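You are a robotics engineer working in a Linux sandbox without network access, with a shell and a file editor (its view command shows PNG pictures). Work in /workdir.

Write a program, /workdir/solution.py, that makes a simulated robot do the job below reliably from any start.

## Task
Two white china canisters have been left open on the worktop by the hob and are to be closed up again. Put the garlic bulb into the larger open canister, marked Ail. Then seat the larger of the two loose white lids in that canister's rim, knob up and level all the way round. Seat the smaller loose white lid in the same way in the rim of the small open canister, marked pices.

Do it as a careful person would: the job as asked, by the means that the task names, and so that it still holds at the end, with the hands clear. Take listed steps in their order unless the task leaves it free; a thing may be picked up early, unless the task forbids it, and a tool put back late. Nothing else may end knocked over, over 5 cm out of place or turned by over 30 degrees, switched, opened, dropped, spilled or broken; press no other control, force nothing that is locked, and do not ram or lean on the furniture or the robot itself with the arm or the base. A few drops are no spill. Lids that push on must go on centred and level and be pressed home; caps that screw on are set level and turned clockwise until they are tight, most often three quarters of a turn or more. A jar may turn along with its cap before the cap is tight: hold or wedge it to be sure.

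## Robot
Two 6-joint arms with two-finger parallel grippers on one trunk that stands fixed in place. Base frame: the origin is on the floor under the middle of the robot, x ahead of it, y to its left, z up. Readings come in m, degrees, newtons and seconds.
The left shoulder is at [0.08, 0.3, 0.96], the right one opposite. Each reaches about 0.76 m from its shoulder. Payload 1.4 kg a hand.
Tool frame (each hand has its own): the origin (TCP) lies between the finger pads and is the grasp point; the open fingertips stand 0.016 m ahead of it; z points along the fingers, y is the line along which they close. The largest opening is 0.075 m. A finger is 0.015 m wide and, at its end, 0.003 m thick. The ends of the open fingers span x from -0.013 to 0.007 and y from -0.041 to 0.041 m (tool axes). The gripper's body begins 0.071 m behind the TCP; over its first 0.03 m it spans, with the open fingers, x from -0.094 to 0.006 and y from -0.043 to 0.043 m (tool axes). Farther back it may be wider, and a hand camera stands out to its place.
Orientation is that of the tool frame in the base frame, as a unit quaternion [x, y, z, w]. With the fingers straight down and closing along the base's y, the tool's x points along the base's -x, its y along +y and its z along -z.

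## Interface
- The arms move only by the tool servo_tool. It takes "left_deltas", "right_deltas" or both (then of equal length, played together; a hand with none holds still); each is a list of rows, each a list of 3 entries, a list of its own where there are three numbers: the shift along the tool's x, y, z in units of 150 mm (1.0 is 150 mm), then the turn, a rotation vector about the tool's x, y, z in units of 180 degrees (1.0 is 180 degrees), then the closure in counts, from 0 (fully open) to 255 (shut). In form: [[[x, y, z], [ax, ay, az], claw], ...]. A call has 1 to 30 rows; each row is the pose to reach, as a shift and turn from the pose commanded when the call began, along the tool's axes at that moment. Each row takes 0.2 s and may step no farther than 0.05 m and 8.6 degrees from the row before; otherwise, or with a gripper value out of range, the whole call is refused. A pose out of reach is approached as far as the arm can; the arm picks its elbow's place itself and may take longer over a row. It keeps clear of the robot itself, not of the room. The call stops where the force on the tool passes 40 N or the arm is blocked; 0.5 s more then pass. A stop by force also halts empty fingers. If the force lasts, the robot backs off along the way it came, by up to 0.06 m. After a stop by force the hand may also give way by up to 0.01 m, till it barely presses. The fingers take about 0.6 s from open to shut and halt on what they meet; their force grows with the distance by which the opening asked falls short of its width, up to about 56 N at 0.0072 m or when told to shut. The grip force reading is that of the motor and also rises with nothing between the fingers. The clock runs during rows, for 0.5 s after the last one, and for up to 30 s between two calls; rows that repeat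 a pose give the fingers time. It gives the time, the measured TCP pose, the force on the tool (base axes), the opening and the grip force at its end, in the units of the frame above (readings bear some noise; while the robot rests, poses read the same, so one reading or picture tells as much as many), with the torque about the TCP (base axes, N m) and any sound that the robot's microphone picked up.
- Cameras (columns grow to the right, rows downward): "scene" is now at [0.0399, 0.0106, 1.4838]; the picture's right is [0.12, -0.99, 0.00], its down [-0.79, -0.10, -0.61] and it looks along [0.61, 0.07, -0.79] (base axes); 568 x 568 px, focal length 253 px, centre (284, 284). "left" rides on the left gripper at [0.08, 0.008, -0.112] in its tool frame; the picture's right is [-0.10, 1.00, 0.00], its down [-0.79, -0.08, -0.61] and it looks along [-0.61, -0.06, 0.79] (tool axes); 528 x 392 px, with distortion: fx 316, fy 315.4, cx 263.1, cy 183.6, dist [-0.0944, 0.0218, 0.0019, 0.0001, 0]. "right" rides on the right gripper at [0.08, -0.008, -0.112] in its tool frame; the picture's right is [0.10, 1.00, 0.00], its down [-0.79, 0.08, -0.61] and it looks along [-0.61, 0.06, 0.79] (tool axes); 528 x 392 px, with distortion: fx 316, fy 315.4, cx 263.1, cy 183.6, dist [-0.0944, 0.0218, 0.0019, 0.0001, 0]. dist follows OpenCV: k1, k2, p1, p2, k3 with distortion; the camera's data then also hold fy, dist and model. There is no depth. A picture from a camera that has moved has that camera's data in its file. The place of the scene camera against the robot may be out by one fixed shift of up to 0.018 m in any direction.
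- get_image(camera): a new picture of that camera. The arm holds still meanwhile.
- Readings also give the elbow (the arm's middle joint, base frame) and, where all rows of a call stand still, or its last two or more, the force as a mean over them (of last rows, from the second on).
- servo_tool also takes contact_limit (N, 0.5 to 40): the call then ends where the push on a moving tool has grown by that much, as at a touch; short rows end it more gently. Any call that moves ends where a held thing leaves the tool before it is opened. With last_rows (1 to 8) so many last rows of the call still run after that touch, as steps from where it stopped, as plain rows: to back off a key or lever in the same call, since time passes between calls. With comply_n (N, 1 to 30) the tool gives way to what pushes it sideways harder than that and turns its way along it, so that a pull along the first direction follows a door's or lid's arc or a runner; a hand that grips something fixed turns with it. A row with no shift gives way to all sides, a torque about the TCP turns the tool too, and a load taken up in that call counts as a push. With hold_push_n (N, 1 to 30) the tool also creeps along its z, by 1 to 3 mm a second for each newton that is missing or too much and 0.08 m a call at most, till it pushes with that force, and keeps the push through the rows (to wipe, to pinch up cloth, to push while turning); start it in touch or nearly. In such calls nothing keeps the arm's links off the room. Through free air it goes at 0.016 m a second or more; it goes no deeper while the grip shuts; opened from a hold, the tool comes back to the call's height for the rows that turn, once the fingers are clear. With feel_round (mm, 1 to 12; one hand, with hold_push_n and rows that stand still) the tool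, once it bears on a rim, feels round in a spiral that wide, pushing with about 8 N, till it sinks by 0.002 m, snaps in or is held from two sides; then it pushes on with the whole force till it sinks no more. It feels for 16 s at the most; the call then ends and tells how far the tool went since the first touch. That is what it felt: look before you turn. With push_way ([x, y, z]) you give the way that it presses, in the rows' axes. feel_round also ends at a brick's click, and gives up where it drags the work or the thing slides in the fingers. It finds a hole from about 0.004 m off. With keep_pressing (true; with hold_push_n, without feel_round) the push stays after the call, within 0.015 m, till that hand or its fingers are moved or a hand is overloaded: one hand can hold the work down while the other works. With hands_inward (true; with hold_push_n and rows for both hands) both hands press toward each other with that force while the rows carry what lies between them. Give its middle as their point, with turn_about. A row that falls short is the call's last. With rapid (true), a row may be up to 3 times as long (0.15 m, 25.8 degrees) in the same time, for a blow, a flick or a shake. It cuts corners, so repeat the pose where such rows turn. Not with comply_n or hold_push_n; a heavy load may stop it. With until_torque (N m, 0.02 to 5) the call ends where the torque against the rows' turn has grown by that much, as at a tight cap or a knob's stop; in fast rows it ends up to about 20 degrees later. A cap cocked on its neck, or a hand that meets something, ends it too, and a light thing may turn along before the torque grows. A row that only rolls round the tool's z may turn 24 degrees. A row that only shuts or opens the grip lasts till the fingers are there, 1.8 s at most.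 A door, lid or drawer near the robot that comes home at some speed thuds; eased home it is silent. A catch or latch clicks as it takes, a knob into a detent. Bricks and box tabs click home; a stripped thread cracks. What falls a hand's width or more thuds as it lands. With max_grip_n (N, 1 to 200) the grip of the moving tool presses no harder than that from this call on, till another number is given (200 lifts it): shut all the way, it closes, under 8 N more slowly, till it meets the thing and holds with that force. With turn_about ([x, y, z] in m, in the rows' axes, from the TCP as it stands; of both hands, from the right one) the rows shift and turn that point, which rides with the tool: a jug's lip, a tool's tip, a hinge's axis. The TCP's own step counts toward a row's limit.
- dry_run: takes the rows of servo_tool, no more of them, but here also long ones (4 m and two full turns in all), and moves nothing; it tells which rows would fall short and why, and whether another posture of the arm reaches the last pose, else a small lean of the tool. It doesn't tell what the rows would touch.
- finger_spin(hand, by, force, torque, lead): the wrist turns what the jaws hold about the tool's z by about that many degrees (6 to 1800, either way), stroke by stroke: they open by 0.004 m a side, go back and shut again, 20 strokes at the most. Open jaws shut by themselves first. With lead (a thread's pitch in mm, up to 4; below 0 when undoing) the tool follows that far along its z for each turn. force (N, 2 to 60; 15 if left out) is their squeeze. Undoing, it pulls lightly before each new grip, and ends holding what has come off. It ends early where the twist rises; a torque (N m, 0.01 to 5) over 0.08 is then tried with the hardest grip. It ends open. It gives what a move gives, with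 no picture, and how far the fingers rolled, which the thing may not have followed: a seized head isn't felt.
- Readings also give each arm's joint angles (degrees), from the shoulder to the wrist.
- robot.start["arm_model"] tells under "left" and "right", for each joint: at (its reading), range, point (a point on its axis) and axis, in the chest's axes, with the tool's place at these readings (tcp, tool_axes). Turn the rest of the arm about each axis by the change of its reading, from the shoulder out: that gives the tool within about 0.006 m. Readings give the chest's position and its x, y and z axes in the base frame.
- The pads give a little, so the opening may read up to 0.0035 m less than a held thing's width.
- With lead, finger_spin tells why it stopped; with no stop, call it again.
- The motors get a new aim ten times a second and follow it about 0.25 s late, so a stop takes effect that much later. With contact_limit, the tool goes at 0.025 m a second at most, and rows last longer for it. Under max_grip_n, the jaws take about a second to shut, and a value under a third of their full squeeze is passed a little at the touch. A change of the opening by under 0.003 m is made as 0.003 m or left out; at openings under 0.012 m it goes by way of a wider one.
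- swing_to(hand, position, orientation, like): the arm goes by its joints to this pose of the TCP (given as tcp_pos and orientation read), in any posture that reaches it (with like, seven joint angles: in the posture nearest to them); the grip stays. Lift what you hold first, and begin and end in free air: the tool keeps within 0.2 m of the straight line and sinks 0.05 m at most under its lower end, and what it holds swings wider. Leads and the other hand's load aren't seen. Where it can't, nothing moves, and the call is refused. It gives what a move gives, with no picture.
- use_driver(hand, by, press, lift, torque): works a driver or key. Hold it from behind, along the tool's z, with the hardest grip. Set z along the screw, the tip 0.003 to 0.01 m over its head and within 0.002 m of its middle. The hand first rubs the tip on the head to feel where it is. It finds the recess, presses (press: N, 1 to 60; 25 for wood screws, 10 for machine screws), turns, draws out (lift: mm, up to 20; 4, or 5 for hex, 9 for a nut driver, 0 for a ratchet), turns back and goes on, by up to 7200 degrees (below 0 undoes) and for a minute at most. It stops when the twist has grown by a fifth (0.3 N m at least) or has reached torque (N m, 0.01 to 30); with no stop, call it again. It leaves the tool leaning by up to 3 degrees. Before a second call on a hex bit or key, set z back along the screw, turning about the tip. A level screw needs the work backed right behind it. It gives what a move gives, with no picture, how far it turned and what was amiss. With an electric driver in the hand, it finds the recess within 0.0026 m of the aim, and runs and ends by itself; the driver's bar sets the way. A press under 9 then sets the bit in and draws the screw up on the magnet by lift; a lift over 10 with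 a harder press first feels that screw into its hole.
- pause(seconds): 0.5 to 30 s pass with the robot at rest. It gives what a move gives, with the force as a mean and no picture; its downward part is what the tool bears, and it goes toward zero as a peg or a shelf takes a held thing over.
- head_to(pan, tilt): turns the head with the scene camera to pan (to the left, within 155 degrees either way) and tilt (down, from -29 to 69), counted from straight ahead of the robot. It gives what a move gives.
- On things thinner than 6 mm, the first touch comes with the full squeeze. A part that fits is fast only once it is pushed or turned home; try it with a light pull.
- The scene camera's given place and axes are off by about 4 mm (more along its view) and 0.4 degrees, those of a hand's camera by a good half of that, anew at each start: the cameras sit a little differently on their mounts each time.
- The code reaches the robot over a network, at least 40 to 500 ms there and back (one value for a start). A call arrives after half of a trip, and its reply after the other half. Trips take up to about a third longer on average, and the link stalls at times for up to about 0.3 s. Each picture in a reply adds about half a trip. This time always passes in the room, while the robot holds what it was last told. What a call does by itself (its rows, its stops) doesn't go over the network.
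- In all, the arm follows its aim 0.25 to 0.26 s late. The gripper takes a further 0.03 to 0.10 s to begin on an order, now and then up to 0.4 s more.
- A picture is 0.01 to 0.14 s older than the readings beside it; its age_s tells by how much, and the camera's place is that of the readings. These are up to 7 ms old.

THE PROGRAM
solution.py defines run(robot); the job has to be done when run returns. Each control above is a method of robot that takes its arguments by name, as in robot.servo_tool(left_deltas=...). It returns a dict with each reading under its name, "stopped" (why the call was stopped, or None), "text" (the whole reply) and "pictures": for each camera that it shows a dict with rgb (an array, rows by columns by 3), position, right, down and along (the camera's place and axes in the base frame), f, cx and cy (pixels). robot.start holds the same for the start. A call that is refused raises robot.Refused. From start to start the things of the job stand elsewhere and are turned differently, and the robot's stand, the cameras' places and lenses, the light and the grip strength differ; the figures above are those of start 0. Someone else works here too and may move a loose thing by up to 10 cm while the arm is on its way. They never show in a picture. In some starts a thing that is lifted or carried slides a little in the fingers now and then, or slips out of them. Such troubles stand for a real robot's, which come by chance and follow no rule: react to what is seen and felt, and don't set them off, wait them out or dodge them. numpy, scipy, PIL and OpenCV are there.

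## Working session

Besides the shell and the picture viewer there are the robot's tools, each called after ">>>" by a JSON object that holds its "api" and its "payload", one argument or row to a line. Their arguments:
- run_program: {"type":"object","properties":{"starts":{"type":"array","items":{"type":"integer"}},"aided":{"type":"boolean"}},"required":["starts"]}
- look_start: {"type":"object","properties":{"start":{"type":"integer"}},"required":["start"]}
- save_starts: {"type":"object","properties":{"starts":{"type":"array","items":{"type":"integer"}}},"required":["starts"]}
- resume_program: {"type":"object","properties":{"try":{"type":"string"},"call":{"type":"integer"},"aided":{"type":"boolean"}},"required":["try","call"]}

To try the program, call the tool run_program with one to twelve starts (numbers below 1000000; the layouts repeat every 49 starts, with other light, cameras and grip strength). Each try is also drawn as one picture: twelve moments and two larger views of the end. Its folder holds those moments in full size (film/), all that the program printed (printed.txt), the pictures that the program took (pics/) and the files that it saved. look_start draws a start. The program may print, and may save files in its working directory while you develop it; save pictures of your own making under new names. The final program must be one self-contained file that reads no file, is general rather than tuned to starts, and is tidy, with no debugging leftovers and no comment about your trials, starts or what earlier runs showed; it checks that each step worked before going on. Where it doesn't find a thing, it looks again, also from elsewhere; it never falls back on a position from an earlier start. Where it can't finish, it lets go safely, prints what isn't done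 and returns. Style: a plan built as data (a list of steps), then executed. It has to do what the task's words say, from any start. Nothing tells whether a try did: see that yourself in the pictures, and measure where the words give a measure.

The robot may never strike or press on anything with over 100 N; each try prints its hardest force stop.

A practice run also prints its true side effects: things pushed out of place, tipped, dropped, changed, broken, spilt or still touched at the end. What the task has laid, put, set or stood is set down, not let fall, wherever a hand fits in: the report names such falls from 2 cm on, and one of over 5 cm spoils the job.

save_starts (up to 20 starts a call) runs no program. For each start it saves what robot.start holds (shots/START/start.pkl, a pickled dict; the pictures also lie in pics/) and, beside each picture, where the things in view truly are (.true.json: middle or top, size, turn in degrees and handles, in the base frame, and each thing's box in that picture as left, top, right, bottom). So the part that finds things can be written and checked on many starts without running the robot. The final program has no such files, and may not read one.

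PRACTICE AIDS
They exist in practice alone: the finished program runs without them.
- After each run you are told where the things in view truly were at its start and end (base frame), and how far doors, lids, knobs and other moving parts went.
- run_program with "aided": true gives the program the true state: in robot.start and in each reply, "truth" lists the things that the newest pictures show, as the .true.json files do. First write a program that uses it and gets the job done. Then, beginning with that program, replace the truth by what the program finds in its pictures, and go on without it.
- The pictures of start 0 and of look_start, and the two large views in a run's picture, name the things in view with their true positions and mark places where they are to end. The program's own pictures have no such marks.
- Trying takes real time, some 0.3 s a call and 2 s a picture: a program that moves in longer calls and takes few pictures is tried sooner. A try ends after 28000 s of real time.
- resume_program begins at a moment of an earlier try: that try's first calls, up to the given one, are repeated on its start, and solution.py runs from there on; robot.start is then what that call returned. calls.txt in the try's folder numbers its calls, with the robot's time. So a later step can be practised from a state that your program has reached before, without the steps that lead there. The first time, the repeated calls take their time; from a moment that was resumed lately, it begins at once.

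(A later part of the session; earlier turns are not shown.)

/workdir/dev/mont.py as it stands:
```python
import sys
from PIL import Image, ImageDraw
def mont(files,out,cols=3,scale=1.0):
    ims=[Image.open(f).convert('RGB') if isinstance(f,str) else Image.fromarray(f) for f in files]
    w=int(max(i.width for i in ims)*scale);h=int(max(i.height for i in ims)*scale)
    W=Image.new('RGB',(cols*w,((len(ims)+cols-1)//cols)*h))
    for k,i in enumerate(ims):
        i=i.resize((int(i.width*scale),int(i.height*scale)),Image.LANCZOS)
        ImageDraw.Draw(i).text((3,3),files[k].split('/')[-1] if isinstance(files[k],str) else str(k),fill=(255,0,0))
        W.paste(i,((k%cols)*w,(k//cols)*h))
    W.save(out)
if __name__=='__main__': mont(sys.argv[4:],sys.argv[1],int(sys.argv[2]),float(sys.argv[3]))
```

>>> {"api": "run_program", "payload": {
  "starts": [18,24],
  "aided": true
}}

```text
start 18: the program ran to its end; ended at 142 s after 90 calls; force stops 0; side effects: none; picture: runs/013_start18/film.png
truly, at the start (base frame, m): garlic bulb middle [0.49, 0.228, 0.926], turned -153.0 degrees; garlic canister middle [0.574, -0.027, 0.955], turned -68.0 degrees; garlic canister lid middle [0.445, 0.049, 0.918], turned -45.0 degrees; spice canister lid middle [0.383, 0.14, 0.918], turned -179.0 degrees; spice canister middle [0.602, 0.148, 0.944], turned 84.0 degrees; dishwasher program dial middle [0.459, -0.102, 0.777], turned to 0.0 degrees (shut 0.0, open 240.0); dishwasher power button middle [0.423, -0.053, 0.771], slid to -0.0 (shut 0.0, open 0.002); dishwasher start button middle [0.664, -0.294, 0.771], slid to -0.0 (shut 0.0, open 0.002); salt canister middle [0.75, -0.071, 0.955], turned -135.0 degrees; salt canister lid middle [0.75,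 -0.071, 1.022], turned -135.0 degrees
truly, at the end (base frame, m): garlic canister middle [0.574, -0.027, 0.955], turned -68.0 degrees; garlic canister lid middle [0.575, -0.026, 1.022], turned -68.0 degrees; spice canister lid middle [0.601, 0.146, 1.0], turned 174.0 degrees; spice canister middle [0.602, 0.148, 0.944], turned 85.0 degrees; dishwasher program dial middle [0.459, -0.102, 0.777], turned to 0.0 degrees (shut 0.0, open 240.0)
truly, parts that move: dishwasher program dial turns from 0 (shut) to 240 (open) degrees: 0 at the start, 0 to 0 on the way, 0 at the end; dishwasher power button slides from 0 (shut) to 2 (open) mm: -0 at the start, -0 to -0 on the way, -0 at the end; dishwasher start button slides from 0 (shut) to 2 (open) mm: -0 at the start, -0 to -0 on the way, -0 at the end

start 24: the program ran to its end; ended at 293 s after 172 calls; force stops 3, the hardest at 40 N; side effects: none; picture: runs/013_start24/film.png
truly, at the start (base frame, m): garlic bulb middle [0.71, 0.288, 0.926], turned -54.0 degrees; garlic canister middle [0.72, -0.076, 0.955], turned 41.0 degrees; garlic canister lid middle [0.495, 0.034, 0.918], turned -166.0 degrees; spice canister lid middle [0.555, 0.169, 0.918], turned 11.0 degrees; spice canister middle [0.738, 0.095, 0.944], turned -53.0 degrees; dishwasher program dial middle [0.53, -0.102, 0.777], turned to 0.0 degrees (shut 0.0, open 240.0); dishwasher power button middle [0.494, -0.053, 0.771], slid to -0.0 (shut 0.0, open 0.002); dishwasher start button middle [0.734, -0.294, 0.771], slid to -0.0 (shut 0.0, open 0.002)
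truly, at the end (base frame, m): garlic canister middle [0.72, -0.076, 0.955], turned 41.0 degrees; garlic canister lid middle [0.726, -0.074, 1.022], turned -131.0 degrees; spice canister lid middle [0.728, 0.105, 1.0], turned 46.0 degrees; spice canister middle [0.732, 0.104, 0.944], turned -40.0 degrees
truly, parts that move: dishwasher program dial turns from 0 (shut) to 240 (open) degrees: 0 at the start, 0 to 0 on the way, 0 at the end; dishwasher power button slides from 0 (shut) to 2 (open) mm: -0 at the start, -0 to -0 on the way, -0 at the end; dishwasher start button slides from 0 (shut) to 2 (open) mm: -0 at the start, -0 to -0 on the way, -0 at the end
put the garlic into the large canister: the left hand doesn't see the large canister where it was
put the garlic into the large canister: the left hand doesn't see the large canister where it was
seat the large lid on the large canister: the right hand doesn't see the large lid where it was
seat the small lid on the small canister: the left hand stopped in row 2 (left hand): the held thing left the tool; the commanded pose is now the measured one
seat the small lid on the small canister: the left hand stopped in row 2 (left hand): the held thing left the tool; the commanded pose is now the measured one
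seat the small lid on the small canister: the left hand stopped in row 2 (left hand): the force on the tool passed its limit at 40 N (the readings are from after the stop); the commanded pose is now the measured one
seat the small lid on the small canister: the left hand stopped in row 4 (left hand): the force on the tool passed its limit at 40 N (the readings are from after the stop); the commanded pose is now the measured one
seat the small lid on the small canister: the left hand stopped in row 4 (left hand): the force on the tool passed its limit at 40 N (the readings are from after the stop); the commanded pose is now the measured one
seat the small lid on the small canister: the small lid isn't seated true
Not done: seat the small lid on the small canister
```

```bash
cd /workdir/runs; cat > ../dev/v.sh <<'E'
#!/bin/bash
# brief view of a run: v.sh RUNDIR [from] [to] ; S=1 shows sends
awk -v a=${2:-0} -v b=${3:-9999} '{n=substr($1,2)+0} n>=a&&n<=b' /workdir/runs/$1*/dbg.txt | { if [ -z "$S" ]; then grep -v "send .* err" ; else cat; fi; } | sed -E 's/ +/ /g; s/\[ /[/g; s/ z \[[^]]*\]//; s/ can \[.*//; s/twist \[[^]]*\] //' | cut -c1-${W:-200}
E
chmod +x ../dev/v.sh; ls -d 01*; ../dev/v.sh 013 25
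```

```text
010_start18
011_start18
012_start18
013_start18
013_start24
[28 52s] survey lc(566,-38,23)0.86 sc(593,137,-6)0.89 ll(439,39,46)0.98 sl(377,129,0)0.98 sc(744,-81,-0)0.84
[29 52s] survey lc(566,-38,23)0.86 sc(593,137,-6)0.89 ll(439,39,46)0.98 sl(377,129,0)0.98 sc(744,-81,-0)0.84
[29 52s] PLAN large lid cost 0.6 right h 0.029 way [41.9 46. ] off bearing 0 off axis -4 None
[31 59s] look right lc:0.71/0.32 sc:0.84/1.00 ll:0.97/1.00 sl:0.93/1.00 sc:0.84/0.10 shift [-0.2 -11.1 -4.3] tilt 43 
[33 62s] look right lc:0.85/0.29 sc:0.89/0.74 ll:0.96/1.00 sl:0.90/1.00 shift [-0.4 -11.5 -6. ] tilt 46 
[35 64s] look right lc:0.62/0.23 sc:0.77/0.29 ll:0.91/0.86 sl:0.76/0.84 shift [-0.9 -11.9 -6.4] tilt 45 
[38 70s] look right lc:0.61/0.36 sc:0.89/0.39 sl:0.93/0.83 shift [-1.3 -11.3 -6.9] tilt 44 LOAD 0.94 0.82 grip [0.3 -0.2 2.8] lean 1.7 yaw 45 TRUE [0.442, 0.046, 0.944] yaw -45 tilt 1
[38 70s] PUT [19.7 46. ] tilt now 44
[40 74s] look right lc:0.96/0.26 sc:0.83/0.71 sl:0.98/0.19 sc:0.93/0.51 shift [-0.6 -9.9 -2.5] tilt 30 LOAD 0.84 0.82 grip [0.2 -0.2 2.8] lean 15.3 yaw 24 TRUE [0.44, -0.071, 1.08] yaw -66 tilt 15
[40 74s] PUT [19.4 45.8] tilt now 30
[43 79s] look right lc:0.76/0.15 sc:0.91/0.83 sc:0.97/0.55 shift [-0.3 -12.8 -6.7] tilt 46 LOAD 0.86 0.82 grip [0.1 -0.1 2.9] lean 0.5 yaw 23 TRUE [0.575, -0.028, 1.049] yaw -67 tilt 0
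[43 79s] REL est [1. -0.7 27. ] lean 0.5 dyaw 0 TRUE [1. -1. 26.5] lean 0 dyaw 1
[49 86s] look right lc:0.80/0.22 sc:0.88/0.80 sc:0.95/0.64 shift [0.3 -13.7 -7.2] tilt 46 LOAD 0.92 0.82 grip [0.2 -0.1 2.9] lean 0.3 yaw 22 TRUE [0.576, -0.029, 1.035] yaw -68 tilt 0
[49 86s] REL est [2.1 -2. 12.9] lean 0.3 dyaw -0 TRUE [2. -2. 12.5] lean 0 dyaw 0
[55 92s] look right lc?:0.87/0.08 sc:0.89/1.00 sc:0.96/0.65 shift [0.4 -13.8 -7.1] tilt 46 LOAD 0.67 0.81 grip [-3.1 0.5 6.1] lean 1.9 yaw 21 TRUE [0.575, -0.026, 1.023] yaw -68 tilt 0
[55 92s] REL est [4.5 2.7 0.1] lean 1.9 dyaw -1 TRUE [1. 1. 0.5] lean 0 dyaw 0
[58 96s] look right lc?:0.91/0.08 sc:0.91/1.00 ll:0.93/0.45 sc:0.93/0.59 shift [-0.1 -14. -6.7] tilt 46 
[58 96s] REL est [-0.5 0. 0.2] lean 0.4 dyaw 0 TRUE [1. 1. -0.5] lean 0 dyaw 0
[60 101s] survey lc(567,-38,22)0.86 sc(594,138,-7)0.89 sl(376,129,0)0.98 sc(745,-81,-0)0.84
[60 101s] PLAN small lid cost 0.2 left h 0.029 way [-16.5 41. ] off bearing 12 off axis -17 None
[62 104s] look left lc:0.57/0.16 sc:0.85/0.59 sl:0.94/1.00 sc:0.61/0.25 shift [-2.1 -8.6 -2.3] tilt 41 
[64 107s] look left lc:0.70/0.16 sc:0.86/0.53 sl:0.97/1.00 sc:0.55/0.29 shift [-2.4 -8.8 -2.1] tilt 41 
[69 112s] look left lc?:0.32/0.16 sc:0.86/0.29 sl:0.91/0.92 sc:0.63/0.21 shift [-2.9 -9. -1.4] tilt 41 
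[72 118s] look left lc:0.74/0.33 sc:0.65/0.44 shift [-2.8 -9. -0.4] tilt 39 LOAD 0.87 0.74 grip [-0.6 -0. 2.3] lean 2.5 yaw 1 TRUE [0.372, 0.147, 0.946] yaw -180 tilt 3
[72 118s] PUT [-24. 41.1] tilt now 39
[74 121s] look left lc:0.82/0.78 sc:0.90/0.28 sc:0.67/0.22 shift [-5.5 -11.1 1.3] tilt 33 LOAD 0.88 0.74 grip [-0.4 0. 2. ] lean 8.1 yaw -7 TRUE [0.47, 0.199, 1.051] yaw 173 tilt 8
[74 121s] PUT [-23.5 41.3] tilt now 33
[77 125s] look left lc:0.63/0.39 sc:0.76/0.38 sc:0.82/0.85 shift [-5.5 -7.5 -1.1] tilt 42 LOAD 0.85 0.74 grip [-0.4 0.2 2. ] lean 0.2 yaw -7 TRUE [0.604, 0.15, 1.027] yaw 173 tilt 0
[77 125s] REL est [0.8 2.8 26.8] lean 0.2 dyaw -0 TRUE [2. 2. 26.5] lean 0 dyaw -1
[81 129s] look left lc:0.68/0.45 sc:0.79/0.32 sc:0.78/0.72 shift [-5.5 -7.8 -2. ] tilt 41 LOAD 0.84 0.75 grip [-0.2 0.1 1.7] lean 1.4 yaw -5 TRUE [0.602, 0.147, 1.01] yaw 174 tilt 1
[81 129s] REL est [-1.7 -0.2 10.9] lean 1.4 dyaw 1 TRUE [0. -1. 9.5] lean 1 dyaw -1
[86 134s] look left lc:0.70/0.49 sc:0.83/0.21 sc:0.82/0.66 shift [-5.7 -8.1 -1.8] tilt 42 LOAD 0.50 0.74 grip [-4.3 0.5 3.6] lean 2.2 yaw -2 TRUE [0.601, 0.146, 1.001] yaw 174 tilt 1
[86 134s] REL est [1.4 -1.3 2.6] lean 2.2 dyaw 4 TRUE [-1. -2. 0.5] lean 1 dyaw -1
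[89 138s] look left lc:0.69/0.66 sc:0.78/0.24 sl:0.96/0.57 sc:0.71/0.46 shift [-6. -8.2 -2.4] tilt 41 
[89 138s] REL est [-1.7 -1.1 -0. ] lean 0.7 dyaw 4 TRUE [-1. -2. -0.5] lean 0 dyaw -1
[25 52s] survey lc(720,-67,42)0.82 sc(737,105,38)0.90 ll(495,43,14)0.98 sl(554,178,10)0.99 gg(330,350,10)0.87 sc(885,-92,0)0.61
[25 52s] PUT [-29.1 88. ] tilt now 35
[27 58s] look left lc:0.95/0.34 sc:0.78/0.30 sc:0.84/0.43 shift [18.7 9.6 -14.8] tilt 56 LOAD 0.80 1.00 grip [-2.9 0.2 2.6] lean 3.1 yaw -29 TRUE [0.603, -0.009, 1.083] yaw -82 tilt 6
[31 64s] look left lc:0.52/0.19 shift [22.6 7.3 -31.7] tilt 86 LOAD 0.80 1.00 grip [-2.9 0.2 2.6] lean 33.6 yaw -30 TRUE [0.718, -0.076, 1.052] yaw -89 tilt 37
[35 68s] look left lc?:0.45/0.17 shift [22.6 7.3 -31.7] tilt 88 LOAD 0.80 1.00 grip [-2.9 0.2 2.6] lean 35.3 yaw -29 TRUE [0.715, -0.076, 1.062] yaw -88 tilt 39
[35 68s] TROUBLE the left hand doesn't see the large canister where it was
[38 76s] survey lc(720,-67,42)0.82 sc(736,106,38)0.90 ll(495,43,14)0.98 sl(554,178,10)0.99 gg(330,350,11)0.87 sc(885,-92,0)0.61
[38 76s] PUT [-29.1 88. ] tilt now 35
[40 82s] look left lc:0.82/0.48 sc:0.79/0.20 sc:0.90/0.63 shift [17.3 10.7 -15.5] tilt 57 LOAD 0.80 1.00 grip [-2.9 0.2 2.6] lean 4.4 yaw -28 TRUE [0.599, -0.007, 1.102] yaw -81 tilt 7
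[44 88s] look left lc:0.63/0.17 shift [12.4 10.6 -21.9] tilt 86 LOAD 0.80 1.00 grip [-2.9 0.2 2.6] lean 33.4 yaw -29 TRUE [0.716, -0.077, 1.042] yaw -88 tilt 35
[47 91s] look left lc:0.71/0.13 shift [11.9 10.3 -21.4] tilt 88 LOAD 0.80 1.00 grip [-2.9 0.2 2.6] lean 35.6 yaw -29 TRUE [0.718, -0.079, 1.047] yaw -89 tilt 37
[53 104s] survey lc(721,-66,42)0.82 sc(736,106,38)0.90 ll(495,43,14)0.98 sl(554,178,10)0.99 sc(886,-93,0)0.61
[54 104s] survey lc(721,-66,42)0.82 sc(736,106,38)0.90 ll(495,43,14)0.98 sl(554,178,10)0.99 sc(886,-93,0)0.61
[54 104s] PLAN large lid cost 8.2 right h 0.029 way [74.2 56. ] off bearing 36 off axis -30 None
[56 111s] look right sc:0.79/1.00 ll?:0.13/0.82 sl?:0.16/0.39 shift [-7. -6. -23.1] tilt 58 
[56 111s] TROUBLE the right hand doesn't see the large lid where it was
[60 120s] survey lc(721,-66,42)0.82 sc(736,106,38)0.90 ll(573,-11,13)0.99 sl(554,178,10)0.99 sc(886,-93,0)0.61
[60 120s] PLAN large lid cost 10.2 right h 0.029 way [-0.6 59. ] off bearing -30 off axis -14 None
[62 126s] look right lc:0.74/0.61 sc:0.81/0.76 ll:0.97/0.95 sl:0.97/0.57 sc:0.69/0.18 shift [1.8 4.9 -1.2] tilt 48 
[64 129s] look right lc:0.86/0.69 sc:0.77/0.85 ll:0.93/0.78 shift [0.7 6.1 -1.1] tilt 60 
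[70 136s] look right lc:0.94/0.39 sc:0.87/0.45 ll:0.84/0.59 shift [0.7 5.3 -0.8] tilt 59 
[73 142s] look right lc:0.77/0.53 sc:0.85/0.78 shift [1.6 5.4 -1.4] tilt 57 LOAD 0.87 0.79 grip [-1.4 0.2 0.5] lean 2.5 yaw 11 TRUE [0.564, -0.028, 0.941] yaw -169 tilt 3
[73 142s] PUT [30. 72.] tilt now 57
[75 146s] look right lc:0.82/0.54 sc:0.84/1.00 sc:0.86/0.34 shift [1.7 4. 2.3] tilt 55 LOAD 0.84 0.79 grip [-1.5 0.1 0.7] lean 2.9 yaw 40 TRUE [0.594, -0.142, 1.081] yaw -139 tilt 4
[75 146s] PUT [32.2 72. ] tilt now 55
[78 150s] look right lc:0.64/0.13 sc:0.93/0.30 sc:0.95/0.35 shift [-1. 1.9 -3. ] tilt 72 LOAD 0.86 0.79 grip [-1.1 0.1 0.1] lean 13.3 yaw 44 TRUE [0.718, -0.082, 1.049] yaw -136 tilt 12
[78 150s] REL est [-4.6 -6.9 24.9] lean 13.3 dyaw 2 TRUE [-2. -6. 26.5] lean 12 dyaw 3
[83 156s] look right lc:0.56/0.13 sc:0.93/0.33 sc:0.92/0.35 shift [-1.3 2. -2.4] tilt 72 LOAD 0.86 0.79 grip [-1.2 0. 0.2] lean 13.7 yaw 44 TRUE [0.717, -0.076, 1.046] yaw -136 tilt 12
[83 156s] REL est [-5.8 -2.2 22.8] lean 13.7 dyaw 2 TRUE [-3. 0. 23.5] lean 12 dyaw 3
[88 161s] look right sc:0.87/0.37 sc:0.94/0.28 shift [-1.7 2.8 -3. ] tilt 72 LOAD 0.81 0.79 grip [-1.9 0.6 1.3] lean 10.7 yaw 42 TRUE [0.717, -0.075, 1.031] yaw -135 tilt 9
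[88 161s] REL est [-5.1 -1.1 7.5] lean 10.7 dyaw 0 TRUE [-3. 1. 8.5] lean 9 dyaw 4
[90 163s] look right lc?:0.54/0.05 sc:0.84/0.37 sc:0.94/0.27 shift [-1.8 2.9 -2.9] tilt 72 LOAD 0.82 0.79 grip [-2.1 0.2 1.4] lean 11.1 yaw 39 TRUE [0.717, -0.075, 1.032] yaw -134 tilt 10
[90 163s] REL est [-4.6 -1. 8.4] lean 11.1 dyaw -3 TRUE [-3. 1. 9.5] lean 10 dyaw 5
[94 168s] look right lc?:0.51/0.08 sc:0.90/0.27 sc:0.93/0.27 shift [-1.9 2.8 -2.3] tilt 72 LOAD 0.25 0.84 grip [-2.1 0.2 1.4] lean 11.6 yaw 39 TRUE [0.725, -0.075, 1.025] yaw -131 tilt 5
[94 168s] REL est [3.9 0.8 1.7] lean 11.6 dyaw -3 TRUE [5. 1. 2.5] lean 5 dyaw 8
[97 172s] look right lc?:0.81/0.09 sc:0.82/0.55 ll:0.86/0.54 sc:0.96/0.31 shift [-2.1 3. -2. ] tilt 71 
[97 172s] REL est [3.6 -0.7 -1.1] lean 0.5 dyaw 1 TRUE [6. 2. -0.5] lean 0 dyaw 8
[99 178s] survey lc(720,-66,42)0.82 sc(736,106,38)0.90 sl(553,177,12)0.99 sc(887,-93,-0)0.61
[99 178s] PLAN small lid cost 6.4 left h 0.029 way [-38.1 56. ] off bearing -24 off axis 40 None
[101 182s] look left lc:0.70/0.53 sc:0.63/0.53 sl:0.62/1.00 sc:0.53/0.49 shift [8.3 9.4 -5.6] tilt 48 
[103 184s] look left lc?:0.44/0.57 sc:0.53/0.55 sl:0.64/1.00 sc:0.63/0.47 shift [9.1 9. -8.8] tilt 56 
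[105 187s] TROUBLE the left hand stopped in row 2 (left hand): the held thing left the tool; the commanded pose is now the measured one
[109 194s] survey lc(720,-65,42)0.82 sc(736,107,38)0.90 sl(555,174,11)0.99 sc(886,-93,-0)0.61
[109 194s] PLAN small lid cost 6.3 left h 0.029 way [-38.3 56. ] off bearing -24 off axis 41 None
[111 198s] look left lc:0.65/0.55 sc:0.54/0.41 sl:0.66/1.00 sc:0.63/0.49 shift [9.2 7.9 -6.8] tilt 48 
[113 200s] look left lc:0.66/0.55 sc:0.53/0.58 sl:0.61/0.98 sc:0.65/0.47 shift [10.5 7.9 -9.6] tilt 57 
[115 203s] TROUBLE the left hand stopped in row 2 (left hand): the held thing left the tool; the commanded pose is now the measured one
[119 210s] survey lc(719,-65,42)0.82 sc(736,107,38)0.90 sl(555,173,11)0.99 sc(886,-92,-0)0.61
[119 210s] PLAN small lid cost 6.1 left h 0.029 way [-38.4 56. ] off bearing -24 off axis 41 None
[121 215s] look left lc:0.71/0.53 sc:0.64/0.46 sl:0.93/1.00 sc:0.69/0.48 shift [15.9 4.2 -10.5] tilt 48 
[123 217s] look left lc:0.82/0.53 sc:0.74/0.55 sl:0.85/0.96 sc:0.78/0.42 shift [17.4 4.1 -11.7] tilt 56 
[127 221s] look left lc:0.73/0.37 sc:0.86/0.45 sl:0.80/0.68 sc:0.79/0.27 shift [17.4 3.6 -11.4] tilt 56 
[130 227s] look left lc:0.75/0.28 sc:0.75/0.44 sc?:0.85/0.10 shift [18. 3.4 -12.9] tilt 54 LOAD 0.77 0.75 grip [2.6 0.4 3. ] lean 1.6 yaw 10 TRUE [0.545, 0.17, 0.941] yaw 9 tilt 2
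[130 227s] PUT [-9.8 68. ] tilt now 54
[132 230s] look left lc:0.78/0.83 sc:0.90/0.35 sc:0.88/0.56 shift [14.2 11.1 -14.4] tilt 43 LOAD 0.91 0.75 grip [2.8 0.3 2.7] lean 13.2 yaw 37 TRUE [0.591, 0.138, 1.05] yaw 37 tilt 14
[132 230s] PUT [-10. 68.] tilt now 43
[135 235s] look left lc?:0.46/0.15 sc:0.69/0.26 sc:0.65/0.80 shift [5.2 8.1 -20.7] tilt 66 LOAD 0.91 0.74 grip [2.6 0.3 2.8] lean 6.3 yaw 38 TRUE [0.722, 0.097, 1.008] yaw 38 tilt 5
[135 235s] REL est [-16.3 0.9 8.1] lean 6.3 dyaw 0 TRUE [-16. 2. 7.5] lean 5 dyaw 1
[136 237s] TROUBLE the left hand stopped in row 2 (left hand): the force on the tool passed its limit at 40 N (the readings are from after the stop); the commanded pose is now the measured one
[137 239s] TROUBLE the left hand stopped in row 4 (left hand): the force on the tool passed its limit at 40 N (the readings are from after the stop); the commanded pose is now the measured one
[138 241s] TROUBLE the left hand stopped in row 4 (left hand): the force on the tool passed its limit at 40 N (the readings are from after the stop); the commanded pose is now the measured one
[141 247s] survey lc(719,-65,42)0.82 sc(736,106,38)0.90 sl(318,348,59)0.99 sc(886,-91,-0)0.61
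[141 247s] PUT [-10.5 72. ] tilt now 37
[143 252s] look left lc:0.69/0.57 sc:0.95/0.64 sc:0.82/0.57 shift [13.3 8.7 -14.5] tilt 50 LOAD 0.59 0.78 grip [4.2 -0.1 3.3] lean 29.6 yaw 41 TRUE [0.601, 0.127, 1.077] yaw 45 tilt 25
[143 252s] PUT [-12.6 79.7] tilt now 50
[146 256s] look left lc?:0.42/0.06 sc:0.83/0.16 sc:0.76/0.37 shift [14.1 4.4 -17.5] tilt 79 LOAD 0.56 0.79 grip [4.4 0.5 2.6] lean 1.5 yaw 32 TRUE [0.744, 0.087, 1.023] yaw 38 tilt 4
[146 256s] REL est [2.8 -7.1 19.1] lean 1.5 dyaw -6 TRUE [6. -9. 22.5] lean 4 dyaw 0
[152 263s] look left sc:0.92/0.16 sc:0.86/0.47 shift [13.9 4.7 -16. ] tilt 80 LOAD 0.50 0.74 grip [-5. -3.1 9.3] lean 15.8 yaw 32 TRUE [0.742, 0.096, 1.023] yaw 39 tilt 5
[152 263s] REL est [8.4 -4.1 27.2] lean 15.8 dyaw -6 TRUE [4. 0. 22.5] lean 5 dyaw 1
[160 272s] look left lc:0.75/0.14 sc:0.74/0.25 sc:0.85/0.50 shift [16.3 2.8 -16.1] tilt 81 LOAD 0.57 0.79 grip [-13. -7.2 17.7] lean 15.8 yaw 33 TRUE [0.728, 0.1, 1.01] yaw 40 tilt 2
[160 272s] REL est [9.7 -10.6 20.9] lean 15.8 dyaw -6 TRUE [-4. 0. 9.5] lean 2 dyaw -4
[162 274s] look left lc:0.76/0.14 sc:0.76/0.25 sc:0.84/0.50 shift [16.6 2.7 -15.7] tilt 80 LOAD 0.55 0.77 grip [-16.7 -6.8 23.4] lean 14.6 yaw 32 TRUE [0.728, 0.1, 1.01] yaw 41 tilt 2
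[162 274s] REL est [16.5 -11.9 23.4] lean 14.6 dyaw -7 TRUE [-4. 0. 9.5] lean 2 dyaw -3
[166 279s] look left lc:0.77/0.18 sc?:0.37/0.22 sc:0.92/0.45 shift [16.9 2.8 -15.4] tilt 82 LOAD 0.62 0.71 grip [-19.6 1.9 27.7] lean 19.3 yaw 30 TRUE [0.718, 0.109, 1.003] yaw 43 tilt 6
[166 279s] REL est [12.1 3.5 17.4] lean 19.3 dyaw -8 TRUE [-10. 5. -0.5] lean 6 dyaw -3
[169 283s] look left lc:0.57/0.26 sc:0.87/0.32 sl:0.60/0.51 sc:0.72/0.51 shift [17.8 1.7 -16.1] tilt 82 
[169 283s] REL est [-3.5 -0.5 1. ] lean 6.8 dyaw -6 TRUE [-4. 1. -0.5] lean 0 dyaw -4
[169 283s] TROUBLE the small lid isn't seated true
```

```bash
cd /workdir/runs; S=1 W=170 ../dev/v.sh 013_start24 3 35; S=1 W=170 ../dev/v.sh 013_start24 76 88 | grep send;  S=1 W=170 ../dev/v.sh 013_start24 100 105| grep send;  S=1 W=170 ../dev/v.sh 013_start24 131 138| grep send; cd 013_start24;  python3 ../../dev/mont.py /tmp/m.png 3 0.5 d031* d035* d078* d103* d135* d152*
```

```text
[3 7s] survey lc(719,-66,42)0.82 sc(737,104,42)0.90 ll(495,43,14)0.98 sl(554,178,10)0.99 gg(710,297,-0)0.87 sc(884,-92,-0)0.61
[3 7s] PLAN garlic cost 4.3 left h 0.019 way [-0.3 53. ] off bearing 0 off axis -0 None
[4 17s] send left 17 err [-3. 0.6 1.4] 0.4deg spare 94 q4 11 F [-5.9 0.1 -0.4] op 75.0 
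[5 17s] look left sc:0.71/0.33 gg:0.86/1.00 shift [12.2 6. -18.4] tilt 48 
[6 20s] send left 5 err [-0.9 2.6 6.4] 1.1deg spare 51 q4 15 F [-9.1 0.2 -1.3] op 75.0 
[7 20s] look left sc?:0.46/0.33 gg:0.79/1.00 shift [13.9 5.8 -18.7] tilt 54 
[8 22s] send left 4 err [-1.2 2.1 5. ] 0.6deg spare 44 q4 14 F [-5.5 0.2 0.4] op 75.0 
[9 24s] send left 2 err [0.3 2.1 2.2] 0.4deg spare 45 q4 13 F [-1.7 -0.2 0.1] op 75.0 
[10 25s] send left 2 err [0.7 1.4 -2.9] 0.5deg spare 46 q4 13 F [-0.3 0. -0.2] op 75.0 
[11 26s] send left 2 err [1. 2. -8.6] 0.7deg spare 47 q4 13 F [8.1 0.1 0.1] op 75.0 
[12 27s] send left 2 err [-0.1 2.2 -9.8] 0.8deg spare 47 q4 13 F [5.7 1. -0.9] op 75.0 
[13 27s] look left sc:0.54/0.18 gg:0.80/1.00 shift [13.7 5.4 -18.5] tilt 53 
[14 31s] send left 5 err [-1. 2.4 -10.6] 0.9deg spare 47 q4 13 F [6.2 -0.4 0.5] op 55.2 {'max_grip_n': 14}
[15 32s] send left 4 err [-1.5 1. -16.1] 1.6deg spare 37 q4 21 F [0. 0. -3.1] op 55.2 
[16 32s] look left sc?:0.39/0.31 shift [13.7 5.4 -18.5] tilt 52 LOAD 0.80 1.00 grip [-2.9 0.2 2.6] lean 0.7 yaw -0 TRUE [0.704, 0.289, 0.96] yaw -54 tilt 1
[16 32s] PUT [-29.1 88. ] tilt now 52
[17 38s] send left 21 err [-0.4 3.6 -5.9] 0.6deg spare 11 q4 40 F [-9.9 5.5 -7.4] op 55.2 
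[18 38s] look left lc:0.82/0.56 sc:0.83/0.47 sc:0.85/0.33 shift [18.6 9.6 -14.4] tilt 53 LOAD 0.80 1.00 grip [-2.9 0.2 2.6] lean 0.7 yaw -29 TRUE [0.602, 0.0, 1.079] yaw 
[19 42s] send left 8 err [-1.2 2.7 -5.3] 0.8deg spare 6 q4 -10 F [-15.8 8.9 -3.9] op 55.2 
[20 43s] send left 2 err [-1.2 2.2 -1.9] 0.5deg spare 7 q4 -11 F [-9.9 6.2 -1.9] op 55.2 
[21 44s] send left 2 err [0.3 0.7 -11.4] 1.5deg spare 8 q4 -12 F [5. -1.7 0.4] op 55.2 
[22 44s] look left lc?:0.77/0.09 shift [18.6 9.6 -14.4] tilt 87 LOAD 0.80 1.00 grip [-2.9 0.2 2.6] lean 34.3 yaw -29 TRUE [0.717, -0.076, 1.053] yaw -88 tilt 37
[22 44s] TROUBLE the left hand doesn't see the large canister where it was
[23 46s] send left 4 err [1.8 -0.4 -13.8] 1.7deg spare 13 q4 -9 F [9.6 -4.6 1.8] op 55.2 
[24 52s] send left 27 err [1.8 -0.4 -0.4] 0.3deg spare 125 q4 64 F [3.1 0.1 2.9] op 55.2 
[25 52s] survey lc(720,-67,42)0.82 sc(737,105,38)0.90 ll(495,43,14)0.98 sl(554,178,10)0.99 gg(330,350,10)0.87 sc(885,-92,0)0.61
[25 52s] PUT [-29.1 88. ] tilt now 35
[26 58s] send left 23 err [-0. 2.3 0.5] 0.4deg spare 17 q4 34 F [2. -0.9 3.4] op 55.2 
[27 58s] look left lc:0.95/0.34 sc:0.78/0.30 sc:0.84/0.43 shift [18.7 9.6 -14.8] tilt 56 LOAD 0.80 1.00 grip [-2.9 0.2 2.6] lean 3.1 yaw -29 TRUE [0.603, -0.009, 1.083] y
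[28 61s] send left 8 err [0. 3.2 8.3] 0.7deg spare 8 q4 -12 F [-15.8 9. -3.2] op 55.2 
[29 62s] send left 2 err [2.6 1.9 -16.4] 2.1deg spare 9 q4 -12 F [-2.2 1.1 -1. ] op 55.2 
[30 64s] send left 3 err [4.7 0.3 -26.1] 2.6deg spare 9 q4 -13 F [10.2 -6.2 0.4] op 55.2 
[31 64s] look left lc:0.52/0.19 shift [22.6 7.3 -31.7] tilt 86 LOAD 0.80 1.00 grip [-2.9 0.2 2.6] lean 33.6 yaw -30 TRUE [0.718, -0.076, 1.052] yaw -89 tilt 37
[32 66s] send left 2 err [3.5 -0.4 -11.9] 1.6deg spare 14 q4 -17 F [12.5 -7.4 3.1] op 55.2 
[33 67s] send left 2 err [3.1 -1. -21.7] 2.4deg spare 17 q4 -18 F [10.3 -6.1 -0.7] op 55.2 
[34 68s] send left 2 err [2.4 -1.1 -24.1] 2.4deg spare 15 q4 -18 F [-9.2 5.6 -3.8] op 55.2 
[35 68s] look left lc?:0.45/0.17 shift [22.6 7.3 -31.7] tilt 88 LOAD 0.80 1.00 grip [-2.9 0.2 2.6] lean 35.3 yaw -29 TRUE [0.715, -0.076, 1.062] yaw -88 tilt 39
[35 68s] TROUBLE the left hand doesn't see the large canister where it was
[76 149s] send right 8 err [1.4 -4.1 -5.7] 1.1deg spare 3 q4 23 F [-0.7 0.4 0.1] op 16.7 
[77 150s] send right 2 err [3.9 -4.4 -16.8] 1.7deg spare 5 q4 22 F [6.5 1. 0. ] op 16.7 
[79 152s] send right 2 err [2.2 -3.5 -15.4] 1.9deg spare 6 q4 21 F [-1.3 -1.4 -3.2] op 16.7 
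[80 154s] send right 2 err [2. -2.1 -16.9] 2.2deg spare 7 q4 19 F [7.3 1. 1.8] op 16.7 
[81 155s] send right 2 err [1.5 -1.1 -18.7] 2.3deg spare 8 q4 18 F [1.5 0.3 -1.4] op 16.7 
[82 156s] send right 2 err [1.3 -0.8 -19.7] 2.2deg spare 7 q4 19 F [-2. -0.2 -3. ] op 16.7 
[84 158s] send right 2 err [0.3 -0.6 -12.1] 1.7deg spare 7 q4 19 F [2.1 0.8 -0.5] op 16.7 
[85 159s] send right 2 err [-0.4 0.1 -11.6] 1.7deg spare 8 q4 18 F [3.6 2. 0.5] op 16.7 
[86 160s] send right 2 err [-0. 1.1 -16.3] 2.0deg spare 12 q4 15 F [10.4 2.4 2.3] op 16.7 
[87 161s] send right 2 err [0.2 1.7 -19.2] 2.4deg spare 11 q4 15 F [14.9 5.2 2.4] op 16.7 
[100 182s] send left 14 err [2.2 1.9 6.1] 0.9deg spare 151 q4 17 F [0.3 0.5 2.1] op 75.0 
[102 184s] send left 3 err [2.1 3.2 7.3] 0.6deg spare 175 q4 -2 F [-2.2 0.6 1.4] op 75.0 
[104 186s] send left 3 err [-1.4 1.2 2. ] 0.6deg spare 169 q4 -8 F [-6.4 1.4 -0.4] op 62.3 
[105 187s] send left 2 stopped in row 2 (left hand): the held thing left the tool; the comman err [-0.6 -0.2 2.6] 0.5deg spare 164 q4 -6 F [-2.8 0.3 0.5] op 49.0 
[131 230s] send left 10 err [-3.1 1.7 -2.9] 0.7deg spare 13 q4 53 F [-8.9 4.2 -5.9] op 17.0 
[133 234s] send left 8 err [-0.9 -0.2 26. ] 3.6deg spare 3 q4 22 F [-11.5 3.6 -2.6] op 17.0 
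[134 235s] send left 3 err [1.8 -1.1 12.5] 2.4deg spare 4 q4 23 F [-10.7 2.6 -3.5] op 17.0 
[136 237s] send left 2 stopped in row 2 (left hand): the force on the tool passed its limit a err [-2.1 -2.5 0.8] 2.0deg spare -2 q4 28 F [-0.6 1.3 -1.8] op 17.0 
[137 239s] send left 4 stopped in row 4 (left hand): the force on the tool passed its limit a err [1.8 -0.3 -35.8] 4.2deg spare 5 q4 22 F [4. -1.2 0.2] op 16.7 
[138 241s] send left 4 stopped in row 4 (left hand): the force on the tool passed its limit a err [-2.9 1.4 -40.2] 5.9deg spare 3 q4 30 F [5.3 -2.4 0.7] op 16.7 
```

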